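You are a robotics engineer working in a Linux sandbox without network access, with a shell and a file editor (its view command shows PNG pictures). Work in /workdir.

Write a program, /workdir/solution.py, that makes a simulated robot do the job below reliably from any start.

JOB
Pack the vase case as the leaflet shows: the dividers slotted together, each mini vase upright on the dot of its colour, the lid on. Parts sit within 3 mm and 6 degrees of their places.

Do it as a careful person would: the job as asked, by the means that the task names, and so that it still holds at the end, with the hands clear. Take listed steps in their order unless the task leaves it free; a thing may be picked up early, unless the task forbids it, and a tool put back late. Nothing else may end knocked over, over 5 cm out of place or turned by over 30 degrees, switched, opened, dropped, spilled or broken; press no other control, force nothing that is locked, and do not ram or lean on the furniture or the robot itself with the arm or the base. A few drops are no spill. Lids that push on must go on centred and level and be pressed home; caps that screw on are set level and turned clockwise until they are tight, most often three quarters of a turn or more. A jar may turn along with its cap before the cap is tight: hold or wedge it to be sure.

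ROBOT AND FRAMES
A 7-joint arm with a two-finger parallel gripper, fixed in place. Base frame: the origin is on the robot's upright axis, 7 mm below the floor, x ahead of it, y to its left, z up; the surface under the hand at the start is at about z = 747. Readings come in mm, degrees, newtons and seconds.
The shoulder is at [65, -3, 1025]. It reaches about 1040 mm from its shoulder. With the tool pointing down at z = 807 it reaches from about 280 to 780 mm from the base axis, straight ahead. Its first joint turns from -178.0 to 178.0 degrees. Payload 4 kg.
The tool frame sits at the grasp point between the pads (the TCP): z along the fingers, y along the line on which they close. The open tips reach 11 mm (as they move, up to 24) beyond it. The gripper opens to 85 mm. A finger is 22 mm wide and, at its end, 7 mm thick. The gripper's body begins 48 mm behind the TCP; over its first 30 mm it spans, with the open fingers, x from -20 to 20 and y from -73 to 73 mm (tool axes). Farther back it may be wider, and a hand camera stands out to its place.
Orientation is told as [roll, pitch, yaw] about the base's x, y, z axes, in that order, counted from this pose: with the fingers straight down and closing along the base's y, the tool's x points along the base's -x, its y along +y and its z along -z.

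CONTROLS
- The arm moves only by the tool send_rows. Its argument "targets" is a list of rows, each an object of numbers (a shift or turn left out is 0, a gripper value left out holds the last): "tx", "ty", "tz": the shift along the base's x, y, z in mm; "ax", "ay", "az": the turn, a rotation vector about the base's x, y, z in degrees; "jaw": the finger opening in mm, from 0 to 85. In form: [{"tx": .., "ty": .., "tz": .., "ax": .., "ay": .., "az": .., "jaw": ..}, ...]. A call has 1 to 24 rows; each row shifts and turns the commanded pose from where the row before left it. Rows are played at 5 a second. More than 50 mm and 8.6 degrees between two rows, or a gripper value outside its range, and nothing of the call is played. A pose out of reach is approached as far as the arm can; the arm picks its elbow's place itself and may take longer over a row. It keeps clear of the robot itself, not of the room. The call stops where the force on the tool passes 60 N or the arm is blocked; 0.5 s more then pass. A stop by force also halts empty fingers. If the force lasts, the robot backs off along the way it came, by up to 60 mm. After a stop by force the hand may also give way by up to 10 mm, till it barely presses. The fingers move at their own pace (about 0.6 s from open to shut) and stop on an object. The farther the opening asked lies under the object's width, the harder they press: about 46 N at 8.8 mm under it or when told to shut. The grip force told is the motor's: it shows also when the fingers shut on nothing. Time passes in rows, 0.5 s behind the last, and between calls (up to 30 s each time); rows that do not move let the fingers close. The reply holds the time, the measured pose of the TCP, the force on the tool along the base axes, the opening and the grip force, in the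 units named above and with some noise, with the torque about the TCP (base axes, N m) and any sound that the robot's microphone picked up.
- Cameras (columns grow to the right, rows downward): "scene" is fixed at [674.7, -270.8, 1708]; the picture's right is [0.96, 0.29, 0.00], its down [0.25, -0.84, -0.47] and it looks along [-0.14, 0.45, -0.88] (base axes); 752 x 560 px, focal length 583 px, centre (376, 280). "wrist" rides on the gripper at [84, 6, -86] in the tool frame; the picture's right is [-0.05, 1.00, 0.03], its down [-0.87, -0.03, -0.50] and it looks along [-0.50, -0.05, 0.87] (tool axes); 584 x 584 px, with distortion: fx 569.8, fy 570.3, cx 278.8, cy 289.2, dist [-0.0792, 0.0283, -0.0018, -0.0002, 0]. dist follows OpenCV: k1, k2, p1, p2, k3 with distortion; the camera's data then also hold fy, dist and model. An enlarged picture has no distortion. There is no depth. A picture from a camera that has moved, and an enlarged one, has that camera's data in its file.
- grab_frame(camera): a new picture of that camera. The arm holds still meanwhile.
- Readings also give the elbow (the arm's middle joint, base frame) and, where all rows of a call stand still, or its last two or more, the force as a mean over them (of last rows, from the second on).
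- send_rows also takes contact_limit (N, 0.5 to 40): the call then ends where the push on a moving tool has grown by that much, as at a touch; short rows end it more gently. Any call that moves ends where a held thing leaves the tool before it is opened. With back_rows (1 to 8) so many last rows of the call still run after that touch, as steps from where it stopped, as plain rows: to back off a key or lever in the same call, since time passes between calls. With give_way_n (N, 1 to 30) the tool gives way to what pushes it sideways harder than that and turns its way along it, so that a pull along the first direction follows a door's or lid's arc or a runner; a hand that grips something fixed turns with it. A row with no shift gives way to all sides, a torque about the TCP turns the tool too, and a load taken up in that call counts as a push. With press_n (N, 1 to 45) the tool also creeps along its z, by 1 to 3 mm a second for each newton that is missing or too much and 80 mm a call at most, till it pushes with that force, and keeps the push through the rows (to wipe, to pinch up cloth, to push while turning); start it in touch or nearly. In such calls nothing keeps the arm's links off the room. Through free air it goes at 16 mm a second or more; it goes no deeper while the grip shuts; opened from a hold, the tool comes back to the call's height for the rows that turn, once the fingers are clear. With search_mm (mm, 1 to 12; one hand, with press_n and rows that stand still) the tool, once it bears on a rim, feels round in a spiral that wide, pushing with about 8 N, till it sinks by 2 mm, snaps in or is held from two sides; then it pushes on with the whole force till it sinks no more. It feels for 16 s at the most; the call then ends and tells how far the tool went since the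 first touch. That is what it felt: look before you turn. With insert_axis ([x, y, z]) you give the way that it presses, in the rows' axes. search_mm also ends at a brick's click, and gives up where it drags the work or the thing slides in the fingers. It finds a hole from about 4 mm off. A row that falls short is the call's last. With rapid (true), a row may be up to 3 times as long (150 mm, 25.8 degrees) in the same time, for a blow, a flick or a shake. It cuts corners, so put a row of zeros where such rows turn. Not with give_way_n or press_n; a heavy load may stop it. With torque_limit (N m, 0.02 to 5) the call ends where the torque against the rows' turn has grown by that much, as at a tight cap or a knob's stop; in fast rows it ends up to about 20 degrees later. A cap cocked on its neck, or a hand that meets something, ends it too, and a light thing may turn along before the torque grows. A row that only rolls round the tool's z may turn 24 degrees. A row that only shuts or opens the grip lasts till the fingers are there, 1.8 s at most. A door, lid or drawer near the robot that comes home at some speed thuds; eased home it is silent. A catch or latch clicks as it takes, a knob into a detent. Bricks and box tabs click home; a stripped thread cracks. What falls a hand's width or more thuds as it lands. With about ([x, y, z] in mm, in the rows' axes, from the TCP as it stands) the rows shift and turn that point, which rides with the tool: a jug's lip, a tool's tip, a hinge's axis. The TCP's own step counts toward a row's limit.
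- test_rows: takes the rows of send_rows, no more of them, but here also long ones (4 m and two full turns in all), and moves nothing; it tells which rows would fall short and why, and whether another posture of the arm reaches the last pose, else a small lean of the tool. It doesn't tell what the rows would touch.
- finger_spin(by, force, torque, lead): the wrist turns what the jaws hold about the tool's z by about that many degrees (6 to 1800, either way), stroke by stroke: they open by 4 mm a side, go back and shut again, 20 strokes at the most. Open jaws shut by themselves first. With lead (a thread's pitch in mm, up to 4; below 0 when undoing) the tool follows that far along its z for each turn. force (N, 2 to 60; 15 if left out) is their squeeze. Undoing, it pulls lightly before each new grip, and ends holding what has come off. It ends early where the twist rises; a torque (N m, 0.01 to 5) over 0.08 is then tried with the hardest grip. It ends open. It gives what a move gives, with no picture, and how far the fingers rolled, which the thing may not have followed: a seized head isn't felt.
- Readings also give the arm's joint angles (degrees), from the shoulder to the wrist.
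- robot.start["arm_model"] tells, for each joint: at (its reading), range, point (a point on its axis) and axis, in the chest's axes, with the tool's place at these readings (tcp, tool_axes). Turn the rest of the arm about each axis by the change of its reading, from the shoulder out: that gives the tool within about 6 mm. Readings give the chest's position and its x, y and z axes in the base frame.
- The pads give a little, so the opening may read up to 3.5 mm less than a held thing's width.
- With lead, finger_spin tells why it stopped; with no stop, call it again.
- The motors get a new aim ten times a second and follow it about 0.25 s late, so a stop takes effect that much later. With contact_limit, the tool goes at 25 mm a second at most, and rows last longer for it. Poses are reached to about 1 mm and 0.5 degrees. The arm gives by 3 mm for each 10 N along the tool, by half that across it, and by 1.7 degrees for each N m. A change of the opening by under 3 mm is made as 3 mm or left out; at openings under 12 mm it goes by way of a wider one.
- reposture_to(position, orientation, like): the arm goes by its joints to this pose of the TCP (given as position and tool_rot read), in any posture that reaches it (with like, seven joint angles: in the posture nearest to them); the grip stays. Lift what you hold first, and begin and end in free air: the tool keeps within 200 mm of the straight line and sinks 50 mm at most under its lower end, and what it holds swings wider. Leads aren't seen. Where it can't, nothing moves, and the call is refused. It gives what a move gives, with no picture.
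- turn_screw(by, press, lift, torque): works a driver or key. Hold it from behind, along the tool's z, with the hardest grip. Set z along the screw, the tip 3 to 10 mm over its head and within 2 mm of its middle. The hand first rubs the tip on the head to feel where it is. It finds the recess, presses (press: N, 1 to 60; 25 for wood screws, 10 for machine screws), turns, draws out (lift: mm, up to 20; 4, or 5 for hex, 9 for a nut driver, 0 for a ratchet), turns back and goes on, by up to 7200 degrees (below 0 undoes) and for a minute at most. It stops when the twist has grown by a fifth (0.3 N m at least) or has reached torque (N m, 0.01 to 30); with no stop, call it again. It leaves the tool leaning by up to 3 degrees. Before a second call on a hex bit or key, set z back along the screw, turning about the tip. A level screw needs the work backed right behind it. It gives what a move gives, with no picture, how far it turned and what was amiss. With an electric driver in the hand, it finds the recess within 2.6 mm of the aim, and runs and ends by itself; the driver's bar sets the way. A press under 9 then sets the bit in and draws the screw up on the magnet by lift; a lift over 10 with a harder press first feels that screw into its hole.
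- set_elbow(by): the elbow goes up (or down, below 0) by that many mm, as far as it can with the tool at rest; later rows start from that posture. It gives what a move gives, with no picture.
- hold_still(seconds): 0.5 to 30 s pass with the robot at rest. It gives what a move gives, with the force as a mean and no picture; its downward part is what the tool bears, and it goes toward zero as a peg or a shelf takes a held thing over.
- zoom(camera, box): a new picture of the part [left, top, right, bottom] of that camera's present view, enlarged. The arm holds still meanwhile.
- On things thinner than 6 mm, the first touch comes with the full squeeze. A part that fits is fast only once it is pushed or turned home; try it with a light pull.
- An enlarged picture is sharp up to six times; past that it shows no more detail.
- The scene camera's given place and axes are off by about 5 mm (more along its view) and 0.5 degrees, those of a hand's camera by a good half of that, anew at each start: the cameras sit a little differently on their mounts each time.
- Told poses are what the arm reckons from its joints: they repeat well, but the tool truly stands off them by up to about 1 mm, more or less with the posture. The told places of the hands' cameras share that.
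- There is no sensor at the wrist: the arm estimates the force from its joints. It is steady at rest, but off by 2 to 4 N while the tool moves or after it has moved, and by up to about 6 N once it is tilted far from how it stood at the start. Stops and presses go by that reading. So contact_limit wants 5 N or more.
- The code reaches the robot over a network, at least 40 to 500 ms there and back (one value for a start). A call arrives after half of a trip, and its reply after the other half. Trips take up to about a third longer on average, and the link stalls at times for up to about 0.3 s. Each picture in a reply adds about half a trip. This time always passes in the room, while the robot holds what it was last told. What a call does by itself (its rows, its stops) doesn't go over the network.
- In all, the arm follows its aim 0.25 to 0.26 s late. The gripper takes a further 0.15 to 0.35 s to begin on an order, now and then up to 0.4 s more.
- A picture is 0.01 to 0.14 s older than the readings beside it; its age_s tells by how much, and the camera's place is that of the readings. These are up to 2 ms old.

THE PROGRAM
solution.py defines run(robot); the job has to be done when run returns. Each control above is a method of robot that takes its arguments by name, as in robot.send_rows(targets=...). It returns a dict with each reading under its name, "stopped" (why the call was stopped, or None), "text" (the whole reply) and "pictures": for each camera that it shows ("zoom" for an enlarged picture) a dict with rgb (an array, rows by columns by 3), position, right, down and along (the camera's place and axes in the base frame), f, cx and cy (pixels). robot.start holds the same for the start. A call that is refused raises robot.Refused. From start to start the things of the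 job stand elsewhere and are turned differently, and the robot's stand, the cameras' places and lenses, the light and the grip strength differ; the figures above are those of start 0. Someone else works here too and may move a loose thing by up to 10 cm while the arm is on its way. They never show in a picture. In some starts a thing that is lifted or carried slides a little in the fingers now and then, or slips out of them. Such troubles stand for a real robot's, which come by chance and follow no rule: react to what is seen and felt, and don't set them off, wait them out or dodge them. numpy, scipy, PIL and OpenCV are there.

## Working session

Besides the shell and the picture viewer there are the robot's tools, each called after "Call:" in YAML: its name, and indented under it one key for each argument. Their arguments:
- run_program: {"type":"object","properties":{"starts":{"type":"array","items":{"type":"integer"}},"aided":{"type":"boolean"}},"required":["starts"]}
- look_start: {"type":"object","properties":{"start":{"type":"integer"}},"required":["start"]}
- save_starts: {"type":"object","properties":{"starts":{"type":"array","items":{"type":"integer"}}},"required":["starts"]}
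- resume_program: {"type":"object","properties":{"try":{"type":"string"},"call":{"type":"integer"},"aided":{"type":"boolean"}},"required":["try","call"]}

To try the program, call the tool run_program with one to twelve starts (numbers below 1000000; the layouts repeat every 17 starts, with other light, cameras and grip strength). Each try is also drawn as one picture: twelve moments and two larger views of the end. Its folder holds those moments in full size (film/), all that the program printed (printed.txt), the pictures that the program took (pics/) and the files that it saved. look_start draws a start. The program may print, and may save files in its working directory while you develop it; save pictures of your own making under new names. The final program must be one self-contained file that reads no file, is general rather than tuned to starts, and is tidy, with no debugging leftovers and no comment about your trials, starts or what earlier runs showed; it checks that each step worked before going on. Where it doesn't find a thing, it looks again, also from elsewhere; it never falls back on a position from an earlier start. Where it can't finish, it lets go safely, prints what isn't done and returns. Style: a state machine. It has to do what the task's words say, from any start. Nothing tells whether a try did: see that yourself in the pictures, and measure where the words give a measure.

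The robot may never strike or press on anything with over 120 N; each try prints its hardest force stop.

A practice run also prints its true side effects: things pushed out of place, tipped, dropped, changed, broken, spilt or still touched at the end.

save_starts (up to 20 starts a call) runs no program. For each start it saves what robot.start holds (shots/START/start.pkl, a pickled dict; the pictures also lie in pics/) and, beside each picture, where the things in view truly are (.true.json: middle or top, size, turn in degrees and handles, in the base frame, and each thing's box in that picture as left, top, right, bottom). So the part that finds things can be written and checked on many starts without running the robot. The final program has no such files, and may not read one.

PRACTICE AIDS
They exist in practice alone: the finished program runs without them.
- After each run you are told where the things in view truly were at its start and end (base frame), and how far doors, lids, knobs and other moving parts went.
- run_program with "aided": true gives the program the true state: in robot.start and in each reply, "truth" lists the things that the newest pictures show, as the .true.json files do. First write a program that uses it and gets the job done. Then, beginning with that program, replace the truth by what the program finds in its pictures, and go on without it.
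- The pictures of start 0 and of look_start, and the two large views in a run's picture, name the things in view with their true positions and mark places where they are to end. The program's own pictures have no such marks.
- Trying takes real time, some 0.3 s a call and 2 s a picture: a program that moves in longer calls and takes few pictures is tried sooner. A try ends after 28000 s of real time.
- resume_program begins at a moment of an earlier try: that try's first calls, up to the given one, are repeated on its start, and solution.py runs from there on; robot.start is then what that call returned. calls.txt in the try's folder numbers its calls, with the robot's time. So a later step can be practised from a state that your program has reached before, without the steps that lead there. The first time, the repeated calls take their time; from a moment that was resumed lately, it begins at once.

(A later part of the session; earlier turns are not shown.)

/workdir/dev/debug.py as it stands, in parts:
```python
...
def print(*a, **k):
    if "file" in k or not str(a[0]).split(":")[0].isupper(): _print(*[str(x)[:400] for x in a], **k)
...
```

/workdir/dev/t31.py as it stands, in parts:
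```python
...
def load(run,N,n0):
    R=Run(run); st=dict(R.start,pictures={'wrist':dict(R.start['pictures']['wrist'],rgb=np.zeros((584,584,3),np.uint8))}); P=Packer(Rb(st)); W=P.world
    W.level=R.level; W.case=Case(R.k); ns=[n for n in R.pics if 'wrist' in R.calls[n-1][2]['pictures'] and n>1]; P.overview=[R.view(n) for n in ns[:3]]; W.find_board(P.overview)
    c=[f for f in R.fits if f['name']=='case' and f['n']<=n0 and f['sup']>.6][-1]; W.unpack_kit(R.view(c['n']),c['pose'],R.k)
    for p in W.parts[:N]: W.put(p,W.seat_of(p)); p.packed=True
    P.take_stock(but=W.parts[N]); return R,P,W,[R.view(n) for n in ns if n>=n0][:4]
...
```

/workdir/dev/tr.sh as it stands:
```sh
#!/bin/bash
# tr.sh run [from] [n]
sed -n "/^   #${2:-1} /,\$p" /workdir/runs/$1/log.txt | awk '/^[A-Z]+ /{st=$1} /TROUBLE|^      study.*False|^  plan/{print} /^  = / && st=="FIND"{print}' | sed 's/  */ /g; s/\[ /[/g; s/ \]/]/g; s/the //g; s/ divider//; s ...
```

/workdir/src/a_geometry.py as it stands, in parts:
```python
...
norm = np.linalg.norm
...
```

View /workdir/v/a.jpg

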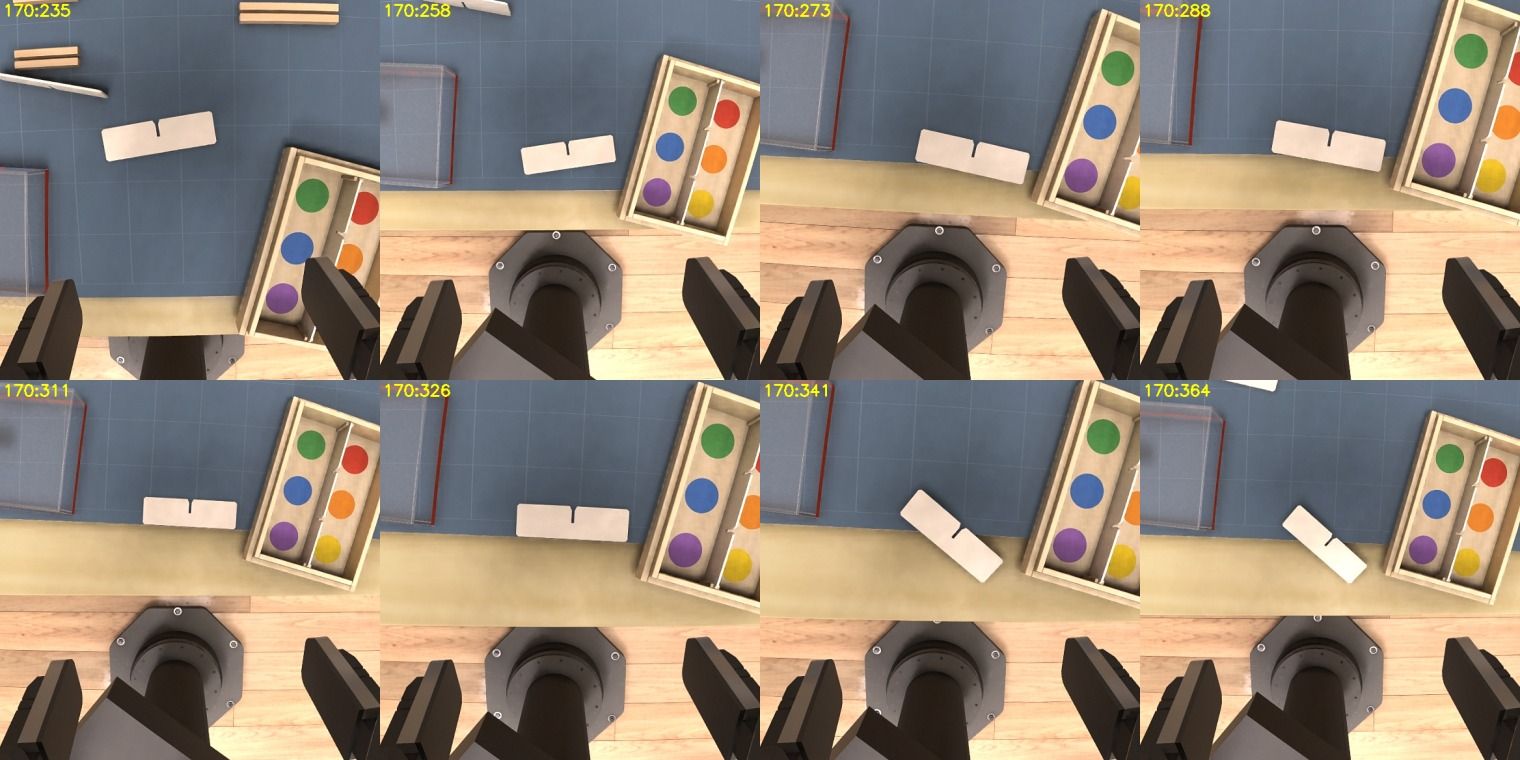

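```bash
cd /workdir; dev/tr.sh 040_start171 41 26 | sed 's/ERR //; s/pitch/p/; s/yaw //'; echo; cat > dev/t39.py <<'E'
"""pushes: predicted against true motion"""
import glob,pickle,re,sys,numpy as np
for d in sorted(glob.glob(f'/workdir/runs/{sys.argv[1]}_start*')):
    st,C=pickle.load(open(d+'/calls.pkl','rb'))
    def plate(rng,p):
        for j in rng:
            q=C[j][2]; ts=[] if isinstance(q,str) or not q['pictures'] else [t for t in q['truth'] if 'divider' in t['name'] and t['tilt']>40]
            if ts: return min(ts,key=lambda t:np.linalg.norm(np.array(t['centre'][:2])-p[:2]))
    for i,(n,k,r) in enumerate(C):
        if k.get('contact_limit')==9:
            a,b=plate(range(i,0,-1),r['position']),plate(range(i,len(C)),r['position']); T=np.array([[t['tx'],t['ty'],t['az']] for t in k['targets'][2:]]).sum(0)
            m=np.linalg.norm(np.array(b['centre'])-a['centre']); y=(b['yaw']-a['yaw']+90)%180-90
            print(d[-3:],i+1,a['name'][0],f"told {np.hypot(*T[:2]):.0f}mm {T[2]:.0f}deg got {m:.0f}mm {y:.0f}deg",f"pivot {m/2/np.sin(np.radians(abs(y))/2)/a['size'][0]*2:.2f}" if abs(T[2])>5 and y else '',a['tilt'],b['tilt'],'STOP' if r['stopped'] else '')
E
python dev/t39.py 040
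```

```text
 #41 carry: DROP long 11/16
 #51 check: long does not sit right
 study long False 0
 study long False 0
 study long False 0
 study long False 0
 = long [606 268 754] [-2 -2 -13] 2 lean 0/11
 plan [12 -0 38] p 0 w 2 bank 0 True [606 268 754]
 = first [537 508 749] [1 -0 -0] 0 lean 0/0
 plan [25 -0 38] p 0 w 2 bank 0 True [608 242 755]
 #138 carry: DROP first 1/19
 = first [537 508 749] [0 0 -0] -0 lean 0/0
 plan [-25 0 38] p 0 w 2 bank 0 True [608 242 755]
 #173 seat: first does not go down
 #191 seat: first does not go down
 #209 seat: first does not go down
 = first [460 310 749] [1 0 -0] -0 lean 0/0
 plan [-25 0 38] p 0 w 2 bank 0 True [607 244 755]
 #268 seat: first does not go down
 #286 seat: first does not go down
 #304 seat: first does not go down
 = first [459 310 749] [1 -0 -0] -0 lean 0/0
 plan [-25 0 38] p 0 w 2 bank 0 True [607 245 755]
 #355 seat: first does not go down
 #373 seat: first does not go down
 #391 seat: first does not go down

170 74 l told 144mm -0deg got 144mm 0deg  90 90 
170 89 l told 95mm 56deg got 34mm 32deg pivot 0.83 90 90 STOP
170 105 l told 56mm -0deg got 55mm 0deg  90 90 
170 240 s told 112mm -0deg got 113mm 0deg  90 90 
170 263 s told 97mm -96deg got 30mm -17deg pivot 2.03 90 90 
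170 278 s told 97mm -96deg got 5mm -1deg pivot 5.79 90 90 STOP
170 293 s told 97mm 96deg got 31mm 7deg pivot 5.17 90 90 STOP
170 316 s told 91mm 88deg got 7mm 0deg  90 90 STOP
170 331 s told 45mm -40deg got 19mm -36deg pivot 0.63 90 99 
170 346 s told 117mm 128deg got 1mm -2deg pivot 0.82 99 98 STOP
175 111 s told 80mm 0deg got 79mm 0deg  105 90 
175 134 s told 69mm 64deg got 23mm 22deg pivot 1.23 90 90 
175 149 s told 77mm 72deg got 25mm 36deg pivot 0.83 90 90 
175 164 s told 27mm 24deg got 14mm 19deg pivot 0.87 90 90 
175 187 s told 144mm 0deg got 144mm 0deg  90 90 
175 202 s told 36mm 32deg got 16mm 30deg pivot 0.64 90 90 
176 129 s told 32mm 0deg got 31mm 0deg  90 90 
176 152 s told 45mm 40deg got 19mm 29deg pivot 0.78 90 90 
176 168 s told 8mm 0deg got 4mm 0deg  90 90 STOP
176 183 s told 10mm 8deg got 4mm 6deg pivot 0.82 90 90 
176 206 s told 136mm 0deg got 136mm 0deg  90 90 
177 270 s told 144mm 0deg got 144mm 0deg  90 90 
177 293 s told 144mm 0deg got 145mm -1deg  90 90 
177 309 s told 46mm -40deg got 20mm -28deg pivot 0.83 90 90 
177 324 s told 144mm -0deg got 144mm 0deg  90 90 
177 347 s told 32mm 0deg got 33mm 0deg  90 90 
```

```bash
cd /workdir && wc -l src/*.py && cat src/a_geometry.py src/b_arm.py
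```

```text
   155 src/a_geometry.py
   191 src/b_arm.py
   176 src/c_shapes.py
   289 src/d_vision.py
   345 src/e_parts.py
   322 src/f_world.py
   157 src/g_plan.py
   441 src/h_packer.py
  2076 total
"""Packs the vase case: long divider, short dividers, six vases, lid.

Every part is found by fitting a model of its edges to pictures of the wrist
camera. A state machine (Packer) takes each part through find, grasp, carry,
seat, release and check. Units are mm, degrees and newtons; poses are 4 x 4
matrices in the base frame.
"""
import collections
import contextlib
import copy
import functools
import heapq
import itertools
import math
from dataclasses import dataclass, replace
from enum import Enum, auto

import cv2
import numpy as np
from scipy import ndimage
from scipy.optimize import least_squares, linear_sum_assignment
from scipy.spatial import ConvexHull
from scipy.spatial.transform import Rotation

VASE_ORDER = ("yellow", "orange", "red", "purple", "blue", "green")  # steps 4 and 5 of the leaflet
TABLE_HEIGHT = 747.0  # as the job gives it; good for the first looks only

# ---------------------------------------------------------------- geometry

X, Y, Z = np.eye(3)
DOWN = np.diag([-1.0, 1.0, -1.0, 1.0])  # the tool at roll = pitch = yaw = 0
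inverse = np.linalg.inv
norm = np.linalg.norm


def shift(vector):
    pose = np.eye(4)
    pose[:3, 3] = vector
    return pose


def turn(vector):
    pose = np.eye(4)
    pose[:3, :3] = cv2.Rodrigues(np.radians(vector))[0]
    return pose


def displacement(six):
    return shift(six[:3]) @ turn(six[3:6])


def place_of(pose):
    return pose[:3, 3]


def attitude_of(pose):
    return shift(-place_of(pose)) @ pose


def turn_of(pose):
    return Rotation.from_matrix(pose[:3, :3]).as_rotvec(degrees=True)


def apply(pose, points):
    return np.asarray(points) @ pose[:3, :3].T + pose[:3, 3]


def unit(vectors):
    return vectors / np.maximum(norm(vectors, axis=-1, keepdims=True), 1e-9)


def wrap(angle):
    return (angle + 180) % 360 - 180


def heading(vector):
    return math.degrees(math.atan2(vector[1], vector[0]))


def angle_between(a, b):
    return math.degrees(math.acos(min(1.0, max(-1.0, a @ b))))


def angle_about(axis, a, b):
    return math.degrees(math.atan2(np.cross(a, b) @ axis, a @ b))


def swing(a, b):
    """The shortest turn that takes the direction a to b."""
    return unit(np.cross(a, b)) * angle_between(a, b)


def lean_of(pose):
    return angle_between(pose[:3, 2], Z)


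def gap(a, b):
    """How far two poses are apart, in mm and in degrees."""
    return norm(place_of(a) - place_of(b)), norm(turn_of(inverse(a) @ b))


def box(xs, ys, zs):
    return np.array(list(itertools.product(xs, ys, zs)), float)


def rectangle(half_x, half_y):
    return np.array([(1, -1), (1, 1), (-1, 1), (-1, -1)]) * [half_x, half_y]


def at_height(outline, z):
    return np.column_stack([outline, np.full(len(outline), float(z))])


class Solid:
    """The convex hull of some corners."""

    def __init__(self, corners):
        self.corners = np.asarray(corners, float)
        self.hull = ConvexHull(self.corners)
        self.planes = np.unique(self.hull.equations.round(6), axis=0)
        self.middle = self.corners.mean(axis=0)
        self.radius = norm(self.corners - self.middle, axis=1).max()

    def distance(self, points):
        return (points @ self.planes[:, :3].T + self.planes[:, 3]).max(axis=1)

    def hides(self, eye, points, margin=0.0, depth=1.0):
        """Which sight lines, followed to `depth` times their length, cross the solid."""
        height = self.planes[:, :3] @ eye + self.planes[:, 3] - margin
        rate = (points - eye) @ self.planes[:, :3].T
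        crossing = -height / np.where(rate == 0, 1e-12, rate)
        enters = np.where(rate < 0, crossing, 0).max(axis=1, initial=0)
        leaves = np.where(rate >= 0, crossing, depth).min(axis=1, initial=depth)
        return enters < leaves

    def creases(self):
        """The edges, each as its two ends and the normals of its two faces."""
        normals = self.hull.equations[:, :3]
        for face, neighbours in enumerate(self.hull.neighbors):
            for corner, other in enumerate(neighbours):
                if other > face and normals[face] @ normals[other] < 0.9999:
                    a, b = self.corners[np.delete(self.hull.simplices[face], corner)]
                    yield a, b, normals[face], normals[other]

    def skin(self, spacing):
        """Points all over the surface."""
        points = [self.corners]
        for a, b, c in self.corners[self.hull.simplices]:
            n = math.ceil(norm([b - a, c - a, c - b], axis=1).max() / spacing)
            shares = np.array([(i, j) for i in range(n + 1) for j in range(n + 1 - i)]) / n
            points.append(a + shares @ [b - a, c - a])
        points = np.vstack(points)
        return points[np.unique(np.round(points / (0.7 * spacing)), axis=0, return_index=True)[1]]


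# --------------------------------------------------------------------- arm

WIDE_OPEN = 85.0
FINGER_HALF = 11.0  # half its width
ROW_KEYS = ("tx", "ty", "tz", "ax", "ay", "az")
MAX_ROWS = 24
LIGHT_SQUEEZE = 1.9
ELBOW_END = 141.0


class Trouble(Exception):
    """A step did not work as planned."""


def fingertip(opening):
    """How far the fingertips reach beyond the TCP; they swing on 57.5 mm links."""
    return math.sqrt(57.5 ** 2 - (opening / 2 - 5.5) ** 2) - 33.0


def hand_solids(opening):
    """Fingers, palm, wrist and cameras in the tool frame."""
    inner, tip = opening / 2, fingertip(opening)
    knuckle = max(61.0, inner + 31)
    sections = [(FINGER_HALF, [(inner, tip), (inner + 7.5, tip), (inner + 7.5, tip - 38), (inner, tip - 38)]),
                (13, [(inner + 5, tip - 18), (inner + 13, tip - 18), (inner + 31, tip - 46), (inner + 5, tip - 46)]),
                (20, [(inner + 2, tip - 39), (inner + 31, tip - 46), (knuckle, -58), (knuckle, -95), (8, -80)])]
    fingers = [[(x, side * y, z) for x in (-half, half) for y, z in section]
               for side in (-1, 1) for half, section in sections]
    body = [box((-38, 38), (-43, 43), (-150, -68)), box((-47, 47), (-47, 47), (-330, -150)),
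            box((38, 110), (-24, 24), (-135, -72)), box((38, 95), (-50, 50), (-215, -155)),
            box((-72, -38), (-25, 25), (-165, -100))]
    return [Solid(corners) for corners in fingers + body]


class Arm:
    """Moves the tool by poses and keeps track of the pose it was last told."""

    def __init__(self, robot):
        self.robot = robot
        self.read(robot.start)
        self.aim = self.pose.copy()
        self.jaw = WIDE_OPEN
        model = robot.start["arm_model"]
        joints = np.array(model["point"])
        self.shoulder = np.array([*joints[0, :2], joints[1, 2]]) + robot.start["chest position"]
        self.upper_arm = norm(joints[3] - joints[1])
        self.forearm = norm(joints[5] - joints[3])
        self.hand = norm(model["tcp"] - joints[5])

    def read(self, reply):
        self.pose = shift(reply["position"])
        self.pose[:3, :3] = Rotation.from_euler("xyz", reply["tool_rot"], degrees=True).as_matrix() @ DOWN[:3, :3]
        self.joints = np.array(reply["joint angles"])
        self.force = np.array(reply["contact_force"])
        self.opening = reply["gripper_width"]
        self.squeeze = reply["finger_force"]

    def to_wrist(self, pose):
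        return place_of(pose) - self.hand * pose[:3, 2] - self.shoulder

    def posture(self, pose):
        """The joint angles for a pose, with the elbow straight up."""
        wrist = self.to_wrist(pose)
        a, b = self.upper_arm, self.forearm
        bend = math.acos(np.clip((wrist @ wrist - a * a - b * b) / (2 * a * b), -1, 1))
        rise = math.asin(unit(wrist)[2]) + math.atan2(b * math.sin(bend), a + b * math.cos(bend))
        outward = unit(wrist * [1, 1, 0])
        forearm = outward * math.cos(rise - bend) + Z * math.sin(rise - bend)
        hinge = unit(np.cross(forearm, pose[:3, 2]))
        return np.array([heading(wrist), 90 - math.degrees(rise), 0.0, math.degrees(bend),
                         -angle_about(forearm, np.cross(Z, outward), hinge), angle_between(forearm, pose[:3, 2]),
                         -angle_about(pose[:3, 2], hinge, -pose[:3, 1])])

    def reaches(self, pose):
        _, _, _, elbow, roll, wrist, twist = self.posture(pose)
        return 16 < elbow < ELBOW_END - 2 and abs(roll) < 115 and 14 < wrist < 110 and abs(twist) < 155

    def drawn_in(self, pose):
        """The pose, moved toward the shoulder by as little as it takes to reach it."""
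        inward = unit((self.shoulder - place_of(pose)) * [1, 1, 0])
        return next(filter(self.reaches, (shift(inward * way) @ pose for way in range(0, 80, 4))), pose)

    def raise_elbow(self):
        """Takes up the elbow-up posture that all planning assumes; the tool must be in free air.

        A shoulder that faces backward can come round only while the upper arm is about upright.
        """
        goal = self.aim
        if abs(wrap(self.joints[0] - self.posture(goal)[0])) > 90:
            elbow = shift(self.shoulder) @ turn(Z * (self.joints[0] - self.joints[2])) @ shift(self.upper_arm * unit(Z + X / 5))
            goal = elbow @ shift(X * self.forearm - Z * self.hand) @ turn(Z * 180) @ DOWN
        orientation = Rotation.from_matrix((goal @ DOWN)[:3, :3]).as_euler("xyz", degrees=True)
        try:
            self.read(self.robot.reposture_to(position=place_of(goal).tolist(), orientation=orientation.tolist(),
                                              like=np.clip(self.posture(goal), -165, 165).tolist()))
            self.aim = goal
        except self.robot.Refused:
            self.read(self.robot.set_elbow(by=200))

    def twist_and_lean(self, pose):
        """An attitude as the turn of the last joint, roughly, and the lean from straight down."""
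        lean = swing(-Z, pose[:3, 2])
        yaw = heading((turn(-lean) @ pose)[:3, 0])
        twist = self.posture(pose)[6]
        return np.array([twist + wrap(yaw - heading(place_of(pose) - self.shoulder) - twist), *lean])

    def line(self, start, end, stride):
        """Poses along a straight line, turning the way round that the last joint allows."""
        first, last = self.twist_and_lean(start), self.twist_and_lean(end)
        if abs(first[0]) > 150 and abs(first[0] - self.joints[6]) > 250:
            first[0] -= math.copysign(360, first[0])
        if abs(wrap(last[0] - first[0])) < 20:
            last[0] = first[0] + wrap(last[0] - first[0])

        def between(share):
            place = place_of(start) + share * (place_of(end) - place_of(start))
            twist, *lean = first + share * (last - first)
            return shift(place) @ turn(lean) @ turn(Z * (twist + heading(place - self.shoulder) + 180)) @ DOWN

        count = max(1, math.ceil(gap(start, end)[0] / stride))
        while True:
            poses = [between((i + 1) / count) for i in range(count)]
            sharpest = max(gap(a, b)[1] for a, b in zip([start] + poses, poses))
            if sharpest < 8.3:
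                return poses
            count = math.ceil(count * sharpest / 8.0)

    def play(self, poses, **options):
        """Sends one row for each pose. Returns why the arm stopped early, or None."""
        for first in range(0, len(poses), MAX_ROWS):
            way = [self.aim] + poses[first:first + MAX_ROWS]
            steps = [np.r_[place_of(b) - place_of(a), turn_of(b @ inverse(a))] for a, b in zip(way, way[1:])]
            rows = [dict(zip(ROW_KEYS, step.tolist()), jaw=float(self.jaw)) for step in steps]
            reply = self.robot.send_rows(targets=rows, **options)
            self.read(reply)
            self.aim = way[-1]
            if reply["stopped"] or "out of reach" in reply["text"]:
                self.aim = self.stopping_point(way)
                return reply["stopped"] or "out of reach"
        return None

    def stopping_point(self, way):
        """After a stop, the commanded pose lies on the way, as far along as the tool got."""
        options = []
        for a, b in zip(way, way[1:]):
            step = place_of(b) - place_of(a)
            share = np.clip((place_of(self.pose) - place_of(a)) @ step / max(step @ step, 1e-9), 0, 1)
            options.append(shift(share * step) @ a @ turn(share * turn_of(inverse(a) @ b)))
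        nearest = min(options, key=lambda pose: sum(gap(pose, self.pose)))
        return nearest if max(gap(nearest, self.pose)) < 1.5 else self.pose.copy()

    def move(self, *goals, stride=45.0):
        """Goes through free air, by way of all the goals."""
        poses = [self.aim]
        for goal in goals:
            poses += self.line(poses[-1], goal, stride)
        reason = self.play(poses[1:])
        if reason:
            raise Trouble(f"the arm did not arrive: {reason}")
        error = inverse(self.aim) @ self.pose
        trust = 1.0 if max(gap(self.aim, self.pose)) > 2 else 0.2
        self.aim = self.aim @ displacement(trust * np.r_[place_of(error), turn_of(error)])

    def feel(self, goal, limit=6.0, stride=5.0):
        """Goes slowly toward the goal. Returns whether something stopped it."""
        return self.play(self.line(self.aim, goal, stride), contact_limit=limit) is not None

    def set_jaw(self, opening):
        self.jaw = float(np.clip(opening, 0, WIDE_OPEN))
        self.play([self.aim])

    def close_lightly(self, width):
        """Shuts a little farther each time, till the pads just press. Short strokes are not exact, so each is long."""
        for opening in np.arange(width + 2.2, width - 4, -0.3):
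            self.set_jaw(opening + 5)
            self.set_jaw(opening)
            if self.squeeze > LIGHT_SQUEEZE and self.steady_squeeze() > LIGHT_SQUEEZE:
                return

    def steady_squeeze(self):
        readings = []
        for _ in range(3):
            self.set_jaw(self.jaw)
            readings.append(self.squeeze)
        return np.mean(readings)

    def holds(self, width):
        """Whether a thing of about this width is between the pads."""
        return 0.7 < self.opening < width + 4 and self.steady_squeeze() > LIGHT_SQUEEZE / 5
```

```bash
cd /workdir && cat src/h_packer.py
```

```text
# ----------------------------------------------------------- state machine

MAX_SETBACKS = 20  # for each part, and for the survey
MAX_JAMS = 3  # setbacks in one hold, after which the part is put down and taken anew
# Where the camera aims beside the case, and from what distance, side and slant.
CALIBRATION_VIEWS = (((0, 0, 0), 220, -110, 25), ((0, 0, 0), 300, -50, 40), ((90, 0, 0), 330, 0, 20),
                     ((-90, 0, 0), 330, 0, 20), ((0, 0, 0), 200, 0, 0), ((0, 90, 0), 330, 0, 20),
                     ((0, -90, 0), 330, 0, 20), ((0, 0, 0), 215, 50, 38), ((0, 0, 0), 220, 110, 20))
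STUDY_VIEWS = ((-90, 25), (0, 35), (90, 25), (0, 0))  # side and slant


class State(Enum):
    SURVEY = auto()
    CALIBRATE = auto()
    CHOOSE = auto()
    FIND = auto()
    GRASP = auto()
    PUSH = auto()
    CARRY = auto()
    SEAT = auto()
    RELEASE = auto()
    CHECK = auto()
    RECOVER = auto()
    GIVE_UP = auto()
    DONE = auto()


class Packer:
    """Each state is a method of its name that returns the next state, or raises Trouble."""

    def __init__(self, robot):
        self.robot = robot
        self.arm = Arm(robot)
        self.world = World(TABLE_HEIGHT + BOARD_THICKNESS)
        self.planner = Planner(self.arm, self.world)
        self.mount = inverse(self.arm.pose) @ View(robot.start["pictures"]["wrist"]).told
        self.correction = np.eye(4)
        self.overview = []
        self.part, self.plan = None, None
        self.studied = False  # whether the part's pose is known from several sides
        self.in_hand = None  # the held part in the tool frame
        self.setbacks, self.jams = collections.Counter(), 0

    def run(self):
        state = State.SURVEY
        while state is not State.DONE:
            if self.setbacks[self.part] >= MAX_SETBACKS + 2 * MAX_JAMS * bool(self.world.held):
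                state = State.GIVE_UP
            try:
                state = getattr(self, state.name.lower())()
            except (Trouble, self.robot.Refused) as trouble:
                print(f"{state.name}: {trouble}")
                self.setbacks[self.part] += 1
                state = State.RECOVER

    # Moving and looking

    def moving_points(self):
        """Points all over the hand and its load, in the tool frame."""
        load = [apply(self.in_hand, self.part.shape.skin)] if self.world.held else []
        return np.vstack([hand_points(round(self.arm.jaw)), *load])

    def travel(self, goal):
        nearby = max(gap(self.arm.aim, goal)) < 12
        corners = [goal] if nearby else self.planner.route(goal, self.moving_points())
        self.arm.move(*corners, stride=25 if self.world.held else 45)

    def look(self):
        view = View(self.robot.grab_frame(camera="wrist")["pictures"]["wrist"], self.correction)
        self.arm.pose = view.told @ inverse(self.mount)
        view.hand = [(solid, self.arm.pose) for solid in hand_solids(self.arm.opening)[:6]]
        if self.world.held:
            self.watch_load(view)
        return view

    def look_at(self, target, distance, side, slant):
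        self.travel(self.planner.viewpoint(self.mount, target, distance, side, slant))
        if not self.world.held and self.arm.jaw < WIDE_OPEN:
            self.arm.set_jaw(WIDE_OPEN)
        return self.look()

    def watch_load(self, view):
        """Measures how the part sits in the fingers."""
        part, tool = self.part, self.arm.pose
        squash = 1 - self.arm.opening / self.plan.grasp.width
        sighting = part.refit_held(view, tool, self.in_hand, squash, self.world.blockers(part))
        if sighting.support > part.needed - 0.15:
            self.in_hand = inverse(tool) @ sighting.pose
        part.pose = tool @ self.in_hand
        view.hand += [(solid, part.pose) for solid in part.shape.opaque]

    def stations(self):
        return [apply(self.world.board, X * share * self.world.board_half[0]) for share in (-0.8, 0, 0.8)]

    def sweep(self, side=0):
        """Overlapping views of the whole board and its surroundings."""
        return [self.look_at(station, 500, side, 10) for station in self.stations()]

    def search(self, part):
        """Looks for a part where it was, around there, and then everywhere, from changing sides."""
        for side in (0, 70, -70):
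            nearby = [] if part.pose is None else [place_of(part.pose) * [1, 1, 0] + Z * self.world.level]
            views = [self.look_at(spot, 400, side, 20) for spot in nearby] + self.sweep(side)
            for view in views:
                self.world.review(view, but=part)
            if self.world.discover(views, part) or any(self.world.follow(view, part) for view in views):
                return
        part.missing = True
        raise Trouble(f"the {part.name} is not to be seen")

    def take_stock(self, but=None):
        """Finds the board and all loose things in the overview; the dividers last, for the lid's edges resemble them."""
        self.world.find_board(self.overview)
        self.world.find_stands(self.overview)
        loose = [part for part in self.world.loose() if part is not but]
        for part in sorted(loose, key=lambda part: isinstance(part, Divider)):
            self.world.locate(self.overview, part)

    def inspect(self, part, around=0):
        """Takes a close look at a part, after searching for it if need be."""
        for change in (around, around + 60):
            if part.missing:
                self.search(part)
            target = part.shape.centre(part.pose)
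            side = part.best_side(heading(target - self.arm.shoulder)) + change
            view = self.look_at(target, 190 + 1.4 * part.shape.radius, side, part.best_slant)
            self.world.review(view, but=part)
            if self.world.locate([view], part):
                return view
            part.missing = True
        raise Trouble(f"the {part.name} is not clear to see")

    def study(self, part, places):
        """Looks at each place from all round, for a part that may have fallen. Returns whether it was found."""
        for place in places:
            near = place * [1, 1, 0] + Z * (self.world.level + 20)
            views = [self.look_at(near, 230 + part.shape.radius + 60 * (len(places) > 1), *wish) for wish in STUDY_VIEWS]
            self.world.review(views[-1], but=part)
            self.world.find_stands(self.overview + views)
            if self.world.discover_in_space(views, part, near):
                return True
        return False

    # States

    def survey(self):
        """Finds the board, looking around for it if need be, and the case on the board."""
        self.arm.raise_elbow()
        views = []
        for bearing in (0, 35, 70, -35, -70, None):
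            views.append(View(self.robot.grab_frame(camera="scene")["pictures"]["scene"]))
            if self.world.find_board(views):
                break
            if bearing is None:
                raise Trouble("the board is not to be seen")
            views.append(self.look_at(apply(turn(Z * bearing), [600, 0, TABLE_HEIGHT]), 550, 0, 10))
        self.overview = self.sweep(side=30 * (self.setbacks[None] % 3))
        if not self.world.discover(self.overview, self.world.case):
            raise Trouble("the case is not to be seen")
        return State.CALIBRATE

    def calibrate(self):
        """Views the case from all round, to learn its size and height and how the camera sits."""
        world, shots = self.world, []
        for beside, *wish in CALIBRATION_VIEWS:
            view = self.look_at(place_of(world.case.pose) + beside, *wish)
            for rough in world.case.sightings(view, world)[:1]:
                sighting = fit([view], world.case.shape, rough.pose, UNSURE, 3)
                if sighting.support > world.case.needed:
                    shots.append((view, sighting))
        if len(shots) < 6:
            raise Trouble("the case is not clear to see")
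        correction, pose, scale, error = calibrate(shots, world.case)
        if error > 0.8:
            raise Trouble("the views of the case do not agree")
        self.correction = correction
        for view in [*self.overview, shots[0][0]]:
            view.pose = view.told @ correction
        world.unpack_kit(shots[0][0], pose, scale)
        self.take_stock()
        return State.CHOOSE

    def choose(self):
        """The next part of the leaflet, unless a later one has fallen into the case."""
        world, loose = self.world, self.world.loose()
        fallen = [part for part in loose if world.over_case(part) and not world.nearly_seated(part)]
        self.part = next(iter(fallen[::-1] + loose), None)
        return State.FIND if self.part else State.DONE

    def find(self):
        """Looks at the part; after a setback from all round, and after repeated ones at everything."""
        world, part, setbacks = self.world, self.part, self.setbacks[self.part]
        places = [part.shape.centre(part.pose)] if world.over_case(part) or setbacks and part.pose is not None else []
        if setbacks % 3 == 2:
            self.inspect(world.case)
            self.overview = self.sweep()
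            self.take_stock(but=part)
            places += self.stations()
        self.studied = self.study(part, places) or world.nearly_seated(part)
        if not self.studied:
            self.inspect(part)
        self.arm.raise_elbow()
        return State.GRASP

    def grasp(self):
        arm, world, part = self.arm, self.world, self.part
        self.plan = self.planner.choose(part)
        if not self.plan:
            if isinstance(part, Divider):
                return State.PUSH
            raise Trouble(f"the hand has no room to take the {part.name}")
        grasp, planned = self.plan.grasp, part.pose
        arm.jaw = grasp.opened
        self.travel(grasp.at(planned) @ shift(-Z * STANDOFF))
        if self.studied:
            world.review(self.look())
        else:
            part.missing = not world.confirm(self.look(), part)
        if part.missing or max(gap(part.pose, planned)) > 8:
            part.distrust(grasp, 10)
            raise Trouble(f"the {part.name} is no longer where it was")
        tool = grasp.at(part.pose)
        arm.move(tool @ shift(-Z * (STANDOFF - 5)))
        if arm.feel(tool, stride=3) and gap(arm.pose, tool)[0] > 2:
            part.distrust(grasp, 100)
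            raise Trouble(f"the fingers met something on their way to the {part.name}")
        if grasp.shut is GENTLY:
            arm.close_lightly(grasp.width)
        else:
            arm.set_jaw(grasp.shut)
        if not arm.holds(grasp.width):
            part.distrust(grasp, 30)
            raise Trouble(f"the fingers missed the {part.name}")
        world.held, self.in_hand, self.jams = part, inverse(grasp.tool), 0
        if world.nearly_seated(part) and not part.fallen:
            return State.SEAT
        part.fallen = False
        arm.move(*self.planner.lift_off(self.moving_points()), stride=8)
        return State.CARRY

    def push(self):
        """A fallen divider cannot be pinched off the board, so it is pushed to the board's edge."""
        arm, part = self.arm, self.part
        way = self.planner.shove(part)
        arm.jaw = 0
        self.travel(shift(Z * STANDOFF) @ way[0])
        arm.feel(shift(Z * 5) @ way[0], stride=3)
        arm.feel(shift(-Z * 3) @ way[0], stride=1)
        ground = arm.pose[2, 3] - way[0][2, 3]
        if ground > 2:
            raise Trouble(f"the fingers met something beside the {part.name}")
        arm.play([shift(Z * (ground - 0.8)) @ tool for tool in way], contact_limit=9)
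        part.pose = shift(-Z * ground) @ arm.pose @ inverse(way[1]) @ part.pose
        arm.move(shift(unit(place_of(way[-2]) - place_of(way[-1])) * 3) @ arm.aim, shift(Z * STANDOFF) @ arm.aim, stride=8)
        self.setbacks[part] += 1
        return State.FIND

    def goal(self):
        """The tool pose that puts the held part where it is to go."""
        if self.plan.final:
            self.plan.goal = self.part.shape.twin_near(self.world.seat_of(self.part), self.plan.goal)
        return self.plan.goal @ inverse(self.in_hand)

    def height(self):
        """How far the held part is above its goal."""
        return (self.arm.pose @ self.in_hand)[2, 3] - self.plan.goal[2, 3]

    def sight_goal(self, view):
        """Finds the case in the view. Returns how far aside and askew the held part is."""
        case = self.world.case
        if self.plan.final and not self.world.confirm(view, case):
            case.missing = True
            raise Trouble("the case is no longer where it was")
        self.goal()
        offset = place_of(self.part.pose) - place_of(self.plan.goal)
        return norm(offset[:2]), gap(self.part.pose, self.plan.goal)[1]

    def gauge_divider(self):
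        """Holds the divider's tip in front of a dot, where it shows clearly, to see whether it has slid."""
        case, part = self.world.case, self.part
        for _ in range(3):
            tool = shift(Z * part.hover) @ self.goal()
            eye, tip = place_of(tool @ self.mount @ self.correction), apply(tool, part.tip(self.in_hand))
            dots = apply(case.pose, CELLS * case.shape.scale)
            ways = dots - (eye + (tip - eye) * (dots[0, 2] - eye[2]) / (tip[2] - eye[2]))
            nearest, before = norm(ways, axis=1).argmin(), case.pose
            self.travel(shift(ways[nearest]) @ tool)
            view = self.look()
            self.sight_goal(view)
            if max(gap(case.pose, before)) < 3:
                slide = part.slide(view, self.arm.pose, self.in_hand, case.colours[nearest])
                self.in_hand = shift(X * slide) @ self.in_hand
                if abs(slide) < 4:
                    return
        raise Trouble(f"the {part.name} does not keep still in the fingers")

    def carry(self):
        """Brings the part over its goal, and looks until part and case are in line."""
        part = self.part
        if self.world.case.missing:
            self.inspect(self.world.case)
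        for _ in range(5):
            if not self.workable():
                self.replan()
            if isinstance(part, Divider) and self.plan.final:
                self.gauge_divider()
            self.travel(shift(Z * part.hover) @ self.goal())
            if not self.arm.holds(self.plan.grasp.width):
                raise Trouble(f"the {part.name} is no longer in the fingers")
            if max(self.sight_goal(self.look())) < 3 and self.workable():
                return State.SEAT
        raise Trouble(f"the {part.name} does not come to rest over its place")

    def workable(self):
        """Whether the goal is still worth trying, and the hand has room there the way the part now sits in it."""
        if self.plan.final and self.jams >= MAX_JAMS:
            return False
        return self.planner.strain(self.goal(), self.plan.grasp.width, self.part, least_room=-1) < math.inf

    def replan(self):
        grasp = replace(self.plan.grasp, tool=inverse(self.in_hand))
        plan = self.planner.deliver(self.part, [(0, grasp)], direct=self.plan.final and self.jams < MAX_JAMS)
        if not plan:
            raise Trouble(f"the hand has no room to put down the {self.part.name}")
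        self.plan = plan

    def seat(self):
        """Lowers the part. Where it lands on an edge, it is rubbed till it drops in."""
        arm, part = self.arm, self.part
        for _ in range(3):
            arm.move(shift(Z * min(self.height() + 2, part.hover - 4)) @ self.goal(), stride=2)
            self.lower()
            if self.height() > part.entered:
                self.rub(1 + 0.3 * min(self.setbacks[part], 6))
                self.lower()
            if not self.plan.final:
                return State.RELEASE
            view = self.look()
            if self.height() > part.entered:
                raise Trouble(f"the {part.name} does not go down")
            if self.lines_up(view):
                if part.press:
                    arm.feel(shift(-Z * 8) @ arm.aim, limit=part.press, stride=0.7)
                return State.RELEASE
        raise Trouble(f"the {part.name} does not line up with its place")

    def lower(self):
        """Goes down to the goal, and a little beyond, till the arm gives under the part."""
        arm = self.arm
        for depth in (1, 2.5, 4, 5.5):
            if arm.feel(shift(-Z * depth) @ self.goal(), stride=1.5) or arm.pose[2, 3] > arm.aim[2, 3] + 0.7:
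                return

    def lines_up(self, view):
        """Whether the lowered part is in line with its seat. A lid that has gone down cannot be otherwise."""
        if isinstance(self.part, Lid):
            return True
        if isinstance(self.part, Vase):
            self.stand_load(view)
        aside, askew = self.sight_goal(view)
        return aside < self.part.tolerance and askew < 3.5

    def stand_load(self, view):
        """One view is vague about the held part's distance and lean, but now it is known to stand on its seat."""
        part = self.part
        centre = part.shape.centre(part.pose)
        ray = centre - view.eye
        upright = turn(swing(part.pose[:3, 2], Z) * (lean_of(part.pose) < 3))
        part.pose = shift(centre - ray * self.height() / ray[2]) @ upright @ shift(-centre) @ part.pose
        self.in_hand = inverse(self.arm.pose) @ part.pose

    def rub(self, width):
        touching = shift(Z * (self.height() - 1.2)) @ self.plan.goal
        self.arm.play([touching @ displacement(width * step) @ inverse(self.in_hand) for step in self.part.rubbing()])

    def release(self):
        arm, part = self.arm, self.part
        part.pose, part.packed, self.world.held = arm.pose @ self.in_hand, self.plan.final, None
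        self.setbacks[part] += not self.plan.final
        arm.play([shift(Z * (arm.pose[2, 3] - arm.aim[2, 3] - 0.3)) @ arm.aim])
        arm.set_jaw(self.plan.grasp.loose)
        arm.move(arm.aim @ shift(-Z * STANDOFF), stride=8)
        return State.CHECK

    def check(self):
        """Looks over what is packed; at parts in doubt from two more sides.

        The part just put in must sit with some margin, and one that fell in is always taken anew.
        """
        world, part = self.world, self.part
        doubtful = [other for other in ([part] if isinstance(part, Lid) else world.parts) if other.packed]
        shares = {part: 0 if part.fallen else min(0.75 + 0.07 * self.setbacks[part], 1)}
        measured = collections.Counter()
        for around in (0, 70, -70):
            if doubtful:
                view = self.inspect(world.case, around)
                seen = [other for other in doubtful if world.measure_seated(view, other)]
                measured.update(seen)
                doubtful = [other for other in doubtful if other not in seen or not world.seated(other, shares.get(other, 1))]
        wrong = [other for other in doubtful if measured[other] > 1 or isinstance(other, type(part))]
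        for other in wrong:
            other.packed, other.missing = False, not measured[other]
        world.case.fill([other for other in world.parts if other.packed and isinstance(other, Vase)])
        if wrong:
            raise Trouble(f"the {wrong[0].name} does not sit right")
        return State.CHOOSE

    def recover(self):
        """Backs off, with the part if it is still in the fingers."""
        arm, world, part = self.arm, self.world, self.part
        arm.set_jaw(arm.jaw)
        if world.held and not arm.holds(self.plan.grasp.width):
            part.pose, part.missing, world.held = arm.pose @ self.in_hand, True, None
            part.packed, part.fallen = world.over_case(part), True
        if self.plan and not world.held:
            arm.set_jaw(max(arm.jaw, self.plan.grasp.loose))
        if not world.held and self.planner.room(arm.aim, arm.jaw) > 80:
            arm.raise_elbow()
        arm.move(arm.drawn_in(shift(Z * 30) @ arm.aim if world.held else arm.aim @ shift(-Z * 30)), stride=8)
        if world.held:
            self.jams += 1
            return State.CARRY
        if part and part.packed:
            return State.CHECK
        return State.CHOOSE if world.parts else State.SURVEY

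    def give_up(self):
        """Sets down what is in the fingers, takes the hand away, and tells what is not done."""
        arm = self.arm
        with contextlib.suppress(Trouble, self.robot.Refused):
            if self.world.held:
                arm.feel(shift(Z * (self.world.level - arm.aim[2, 3])) @ arm.aim, stride=2)
                self.plan.final = False
                self.release()
            arm.move(arm.drawn_in(shift(Z * 80) @ arm.aim), stride=15)
        print("Not done:", ", ".join(part.name for part in self.world.loose()) or "the survey or the last check")
        return State.DONE


def run(robot):
    Packer(robot).run()
```

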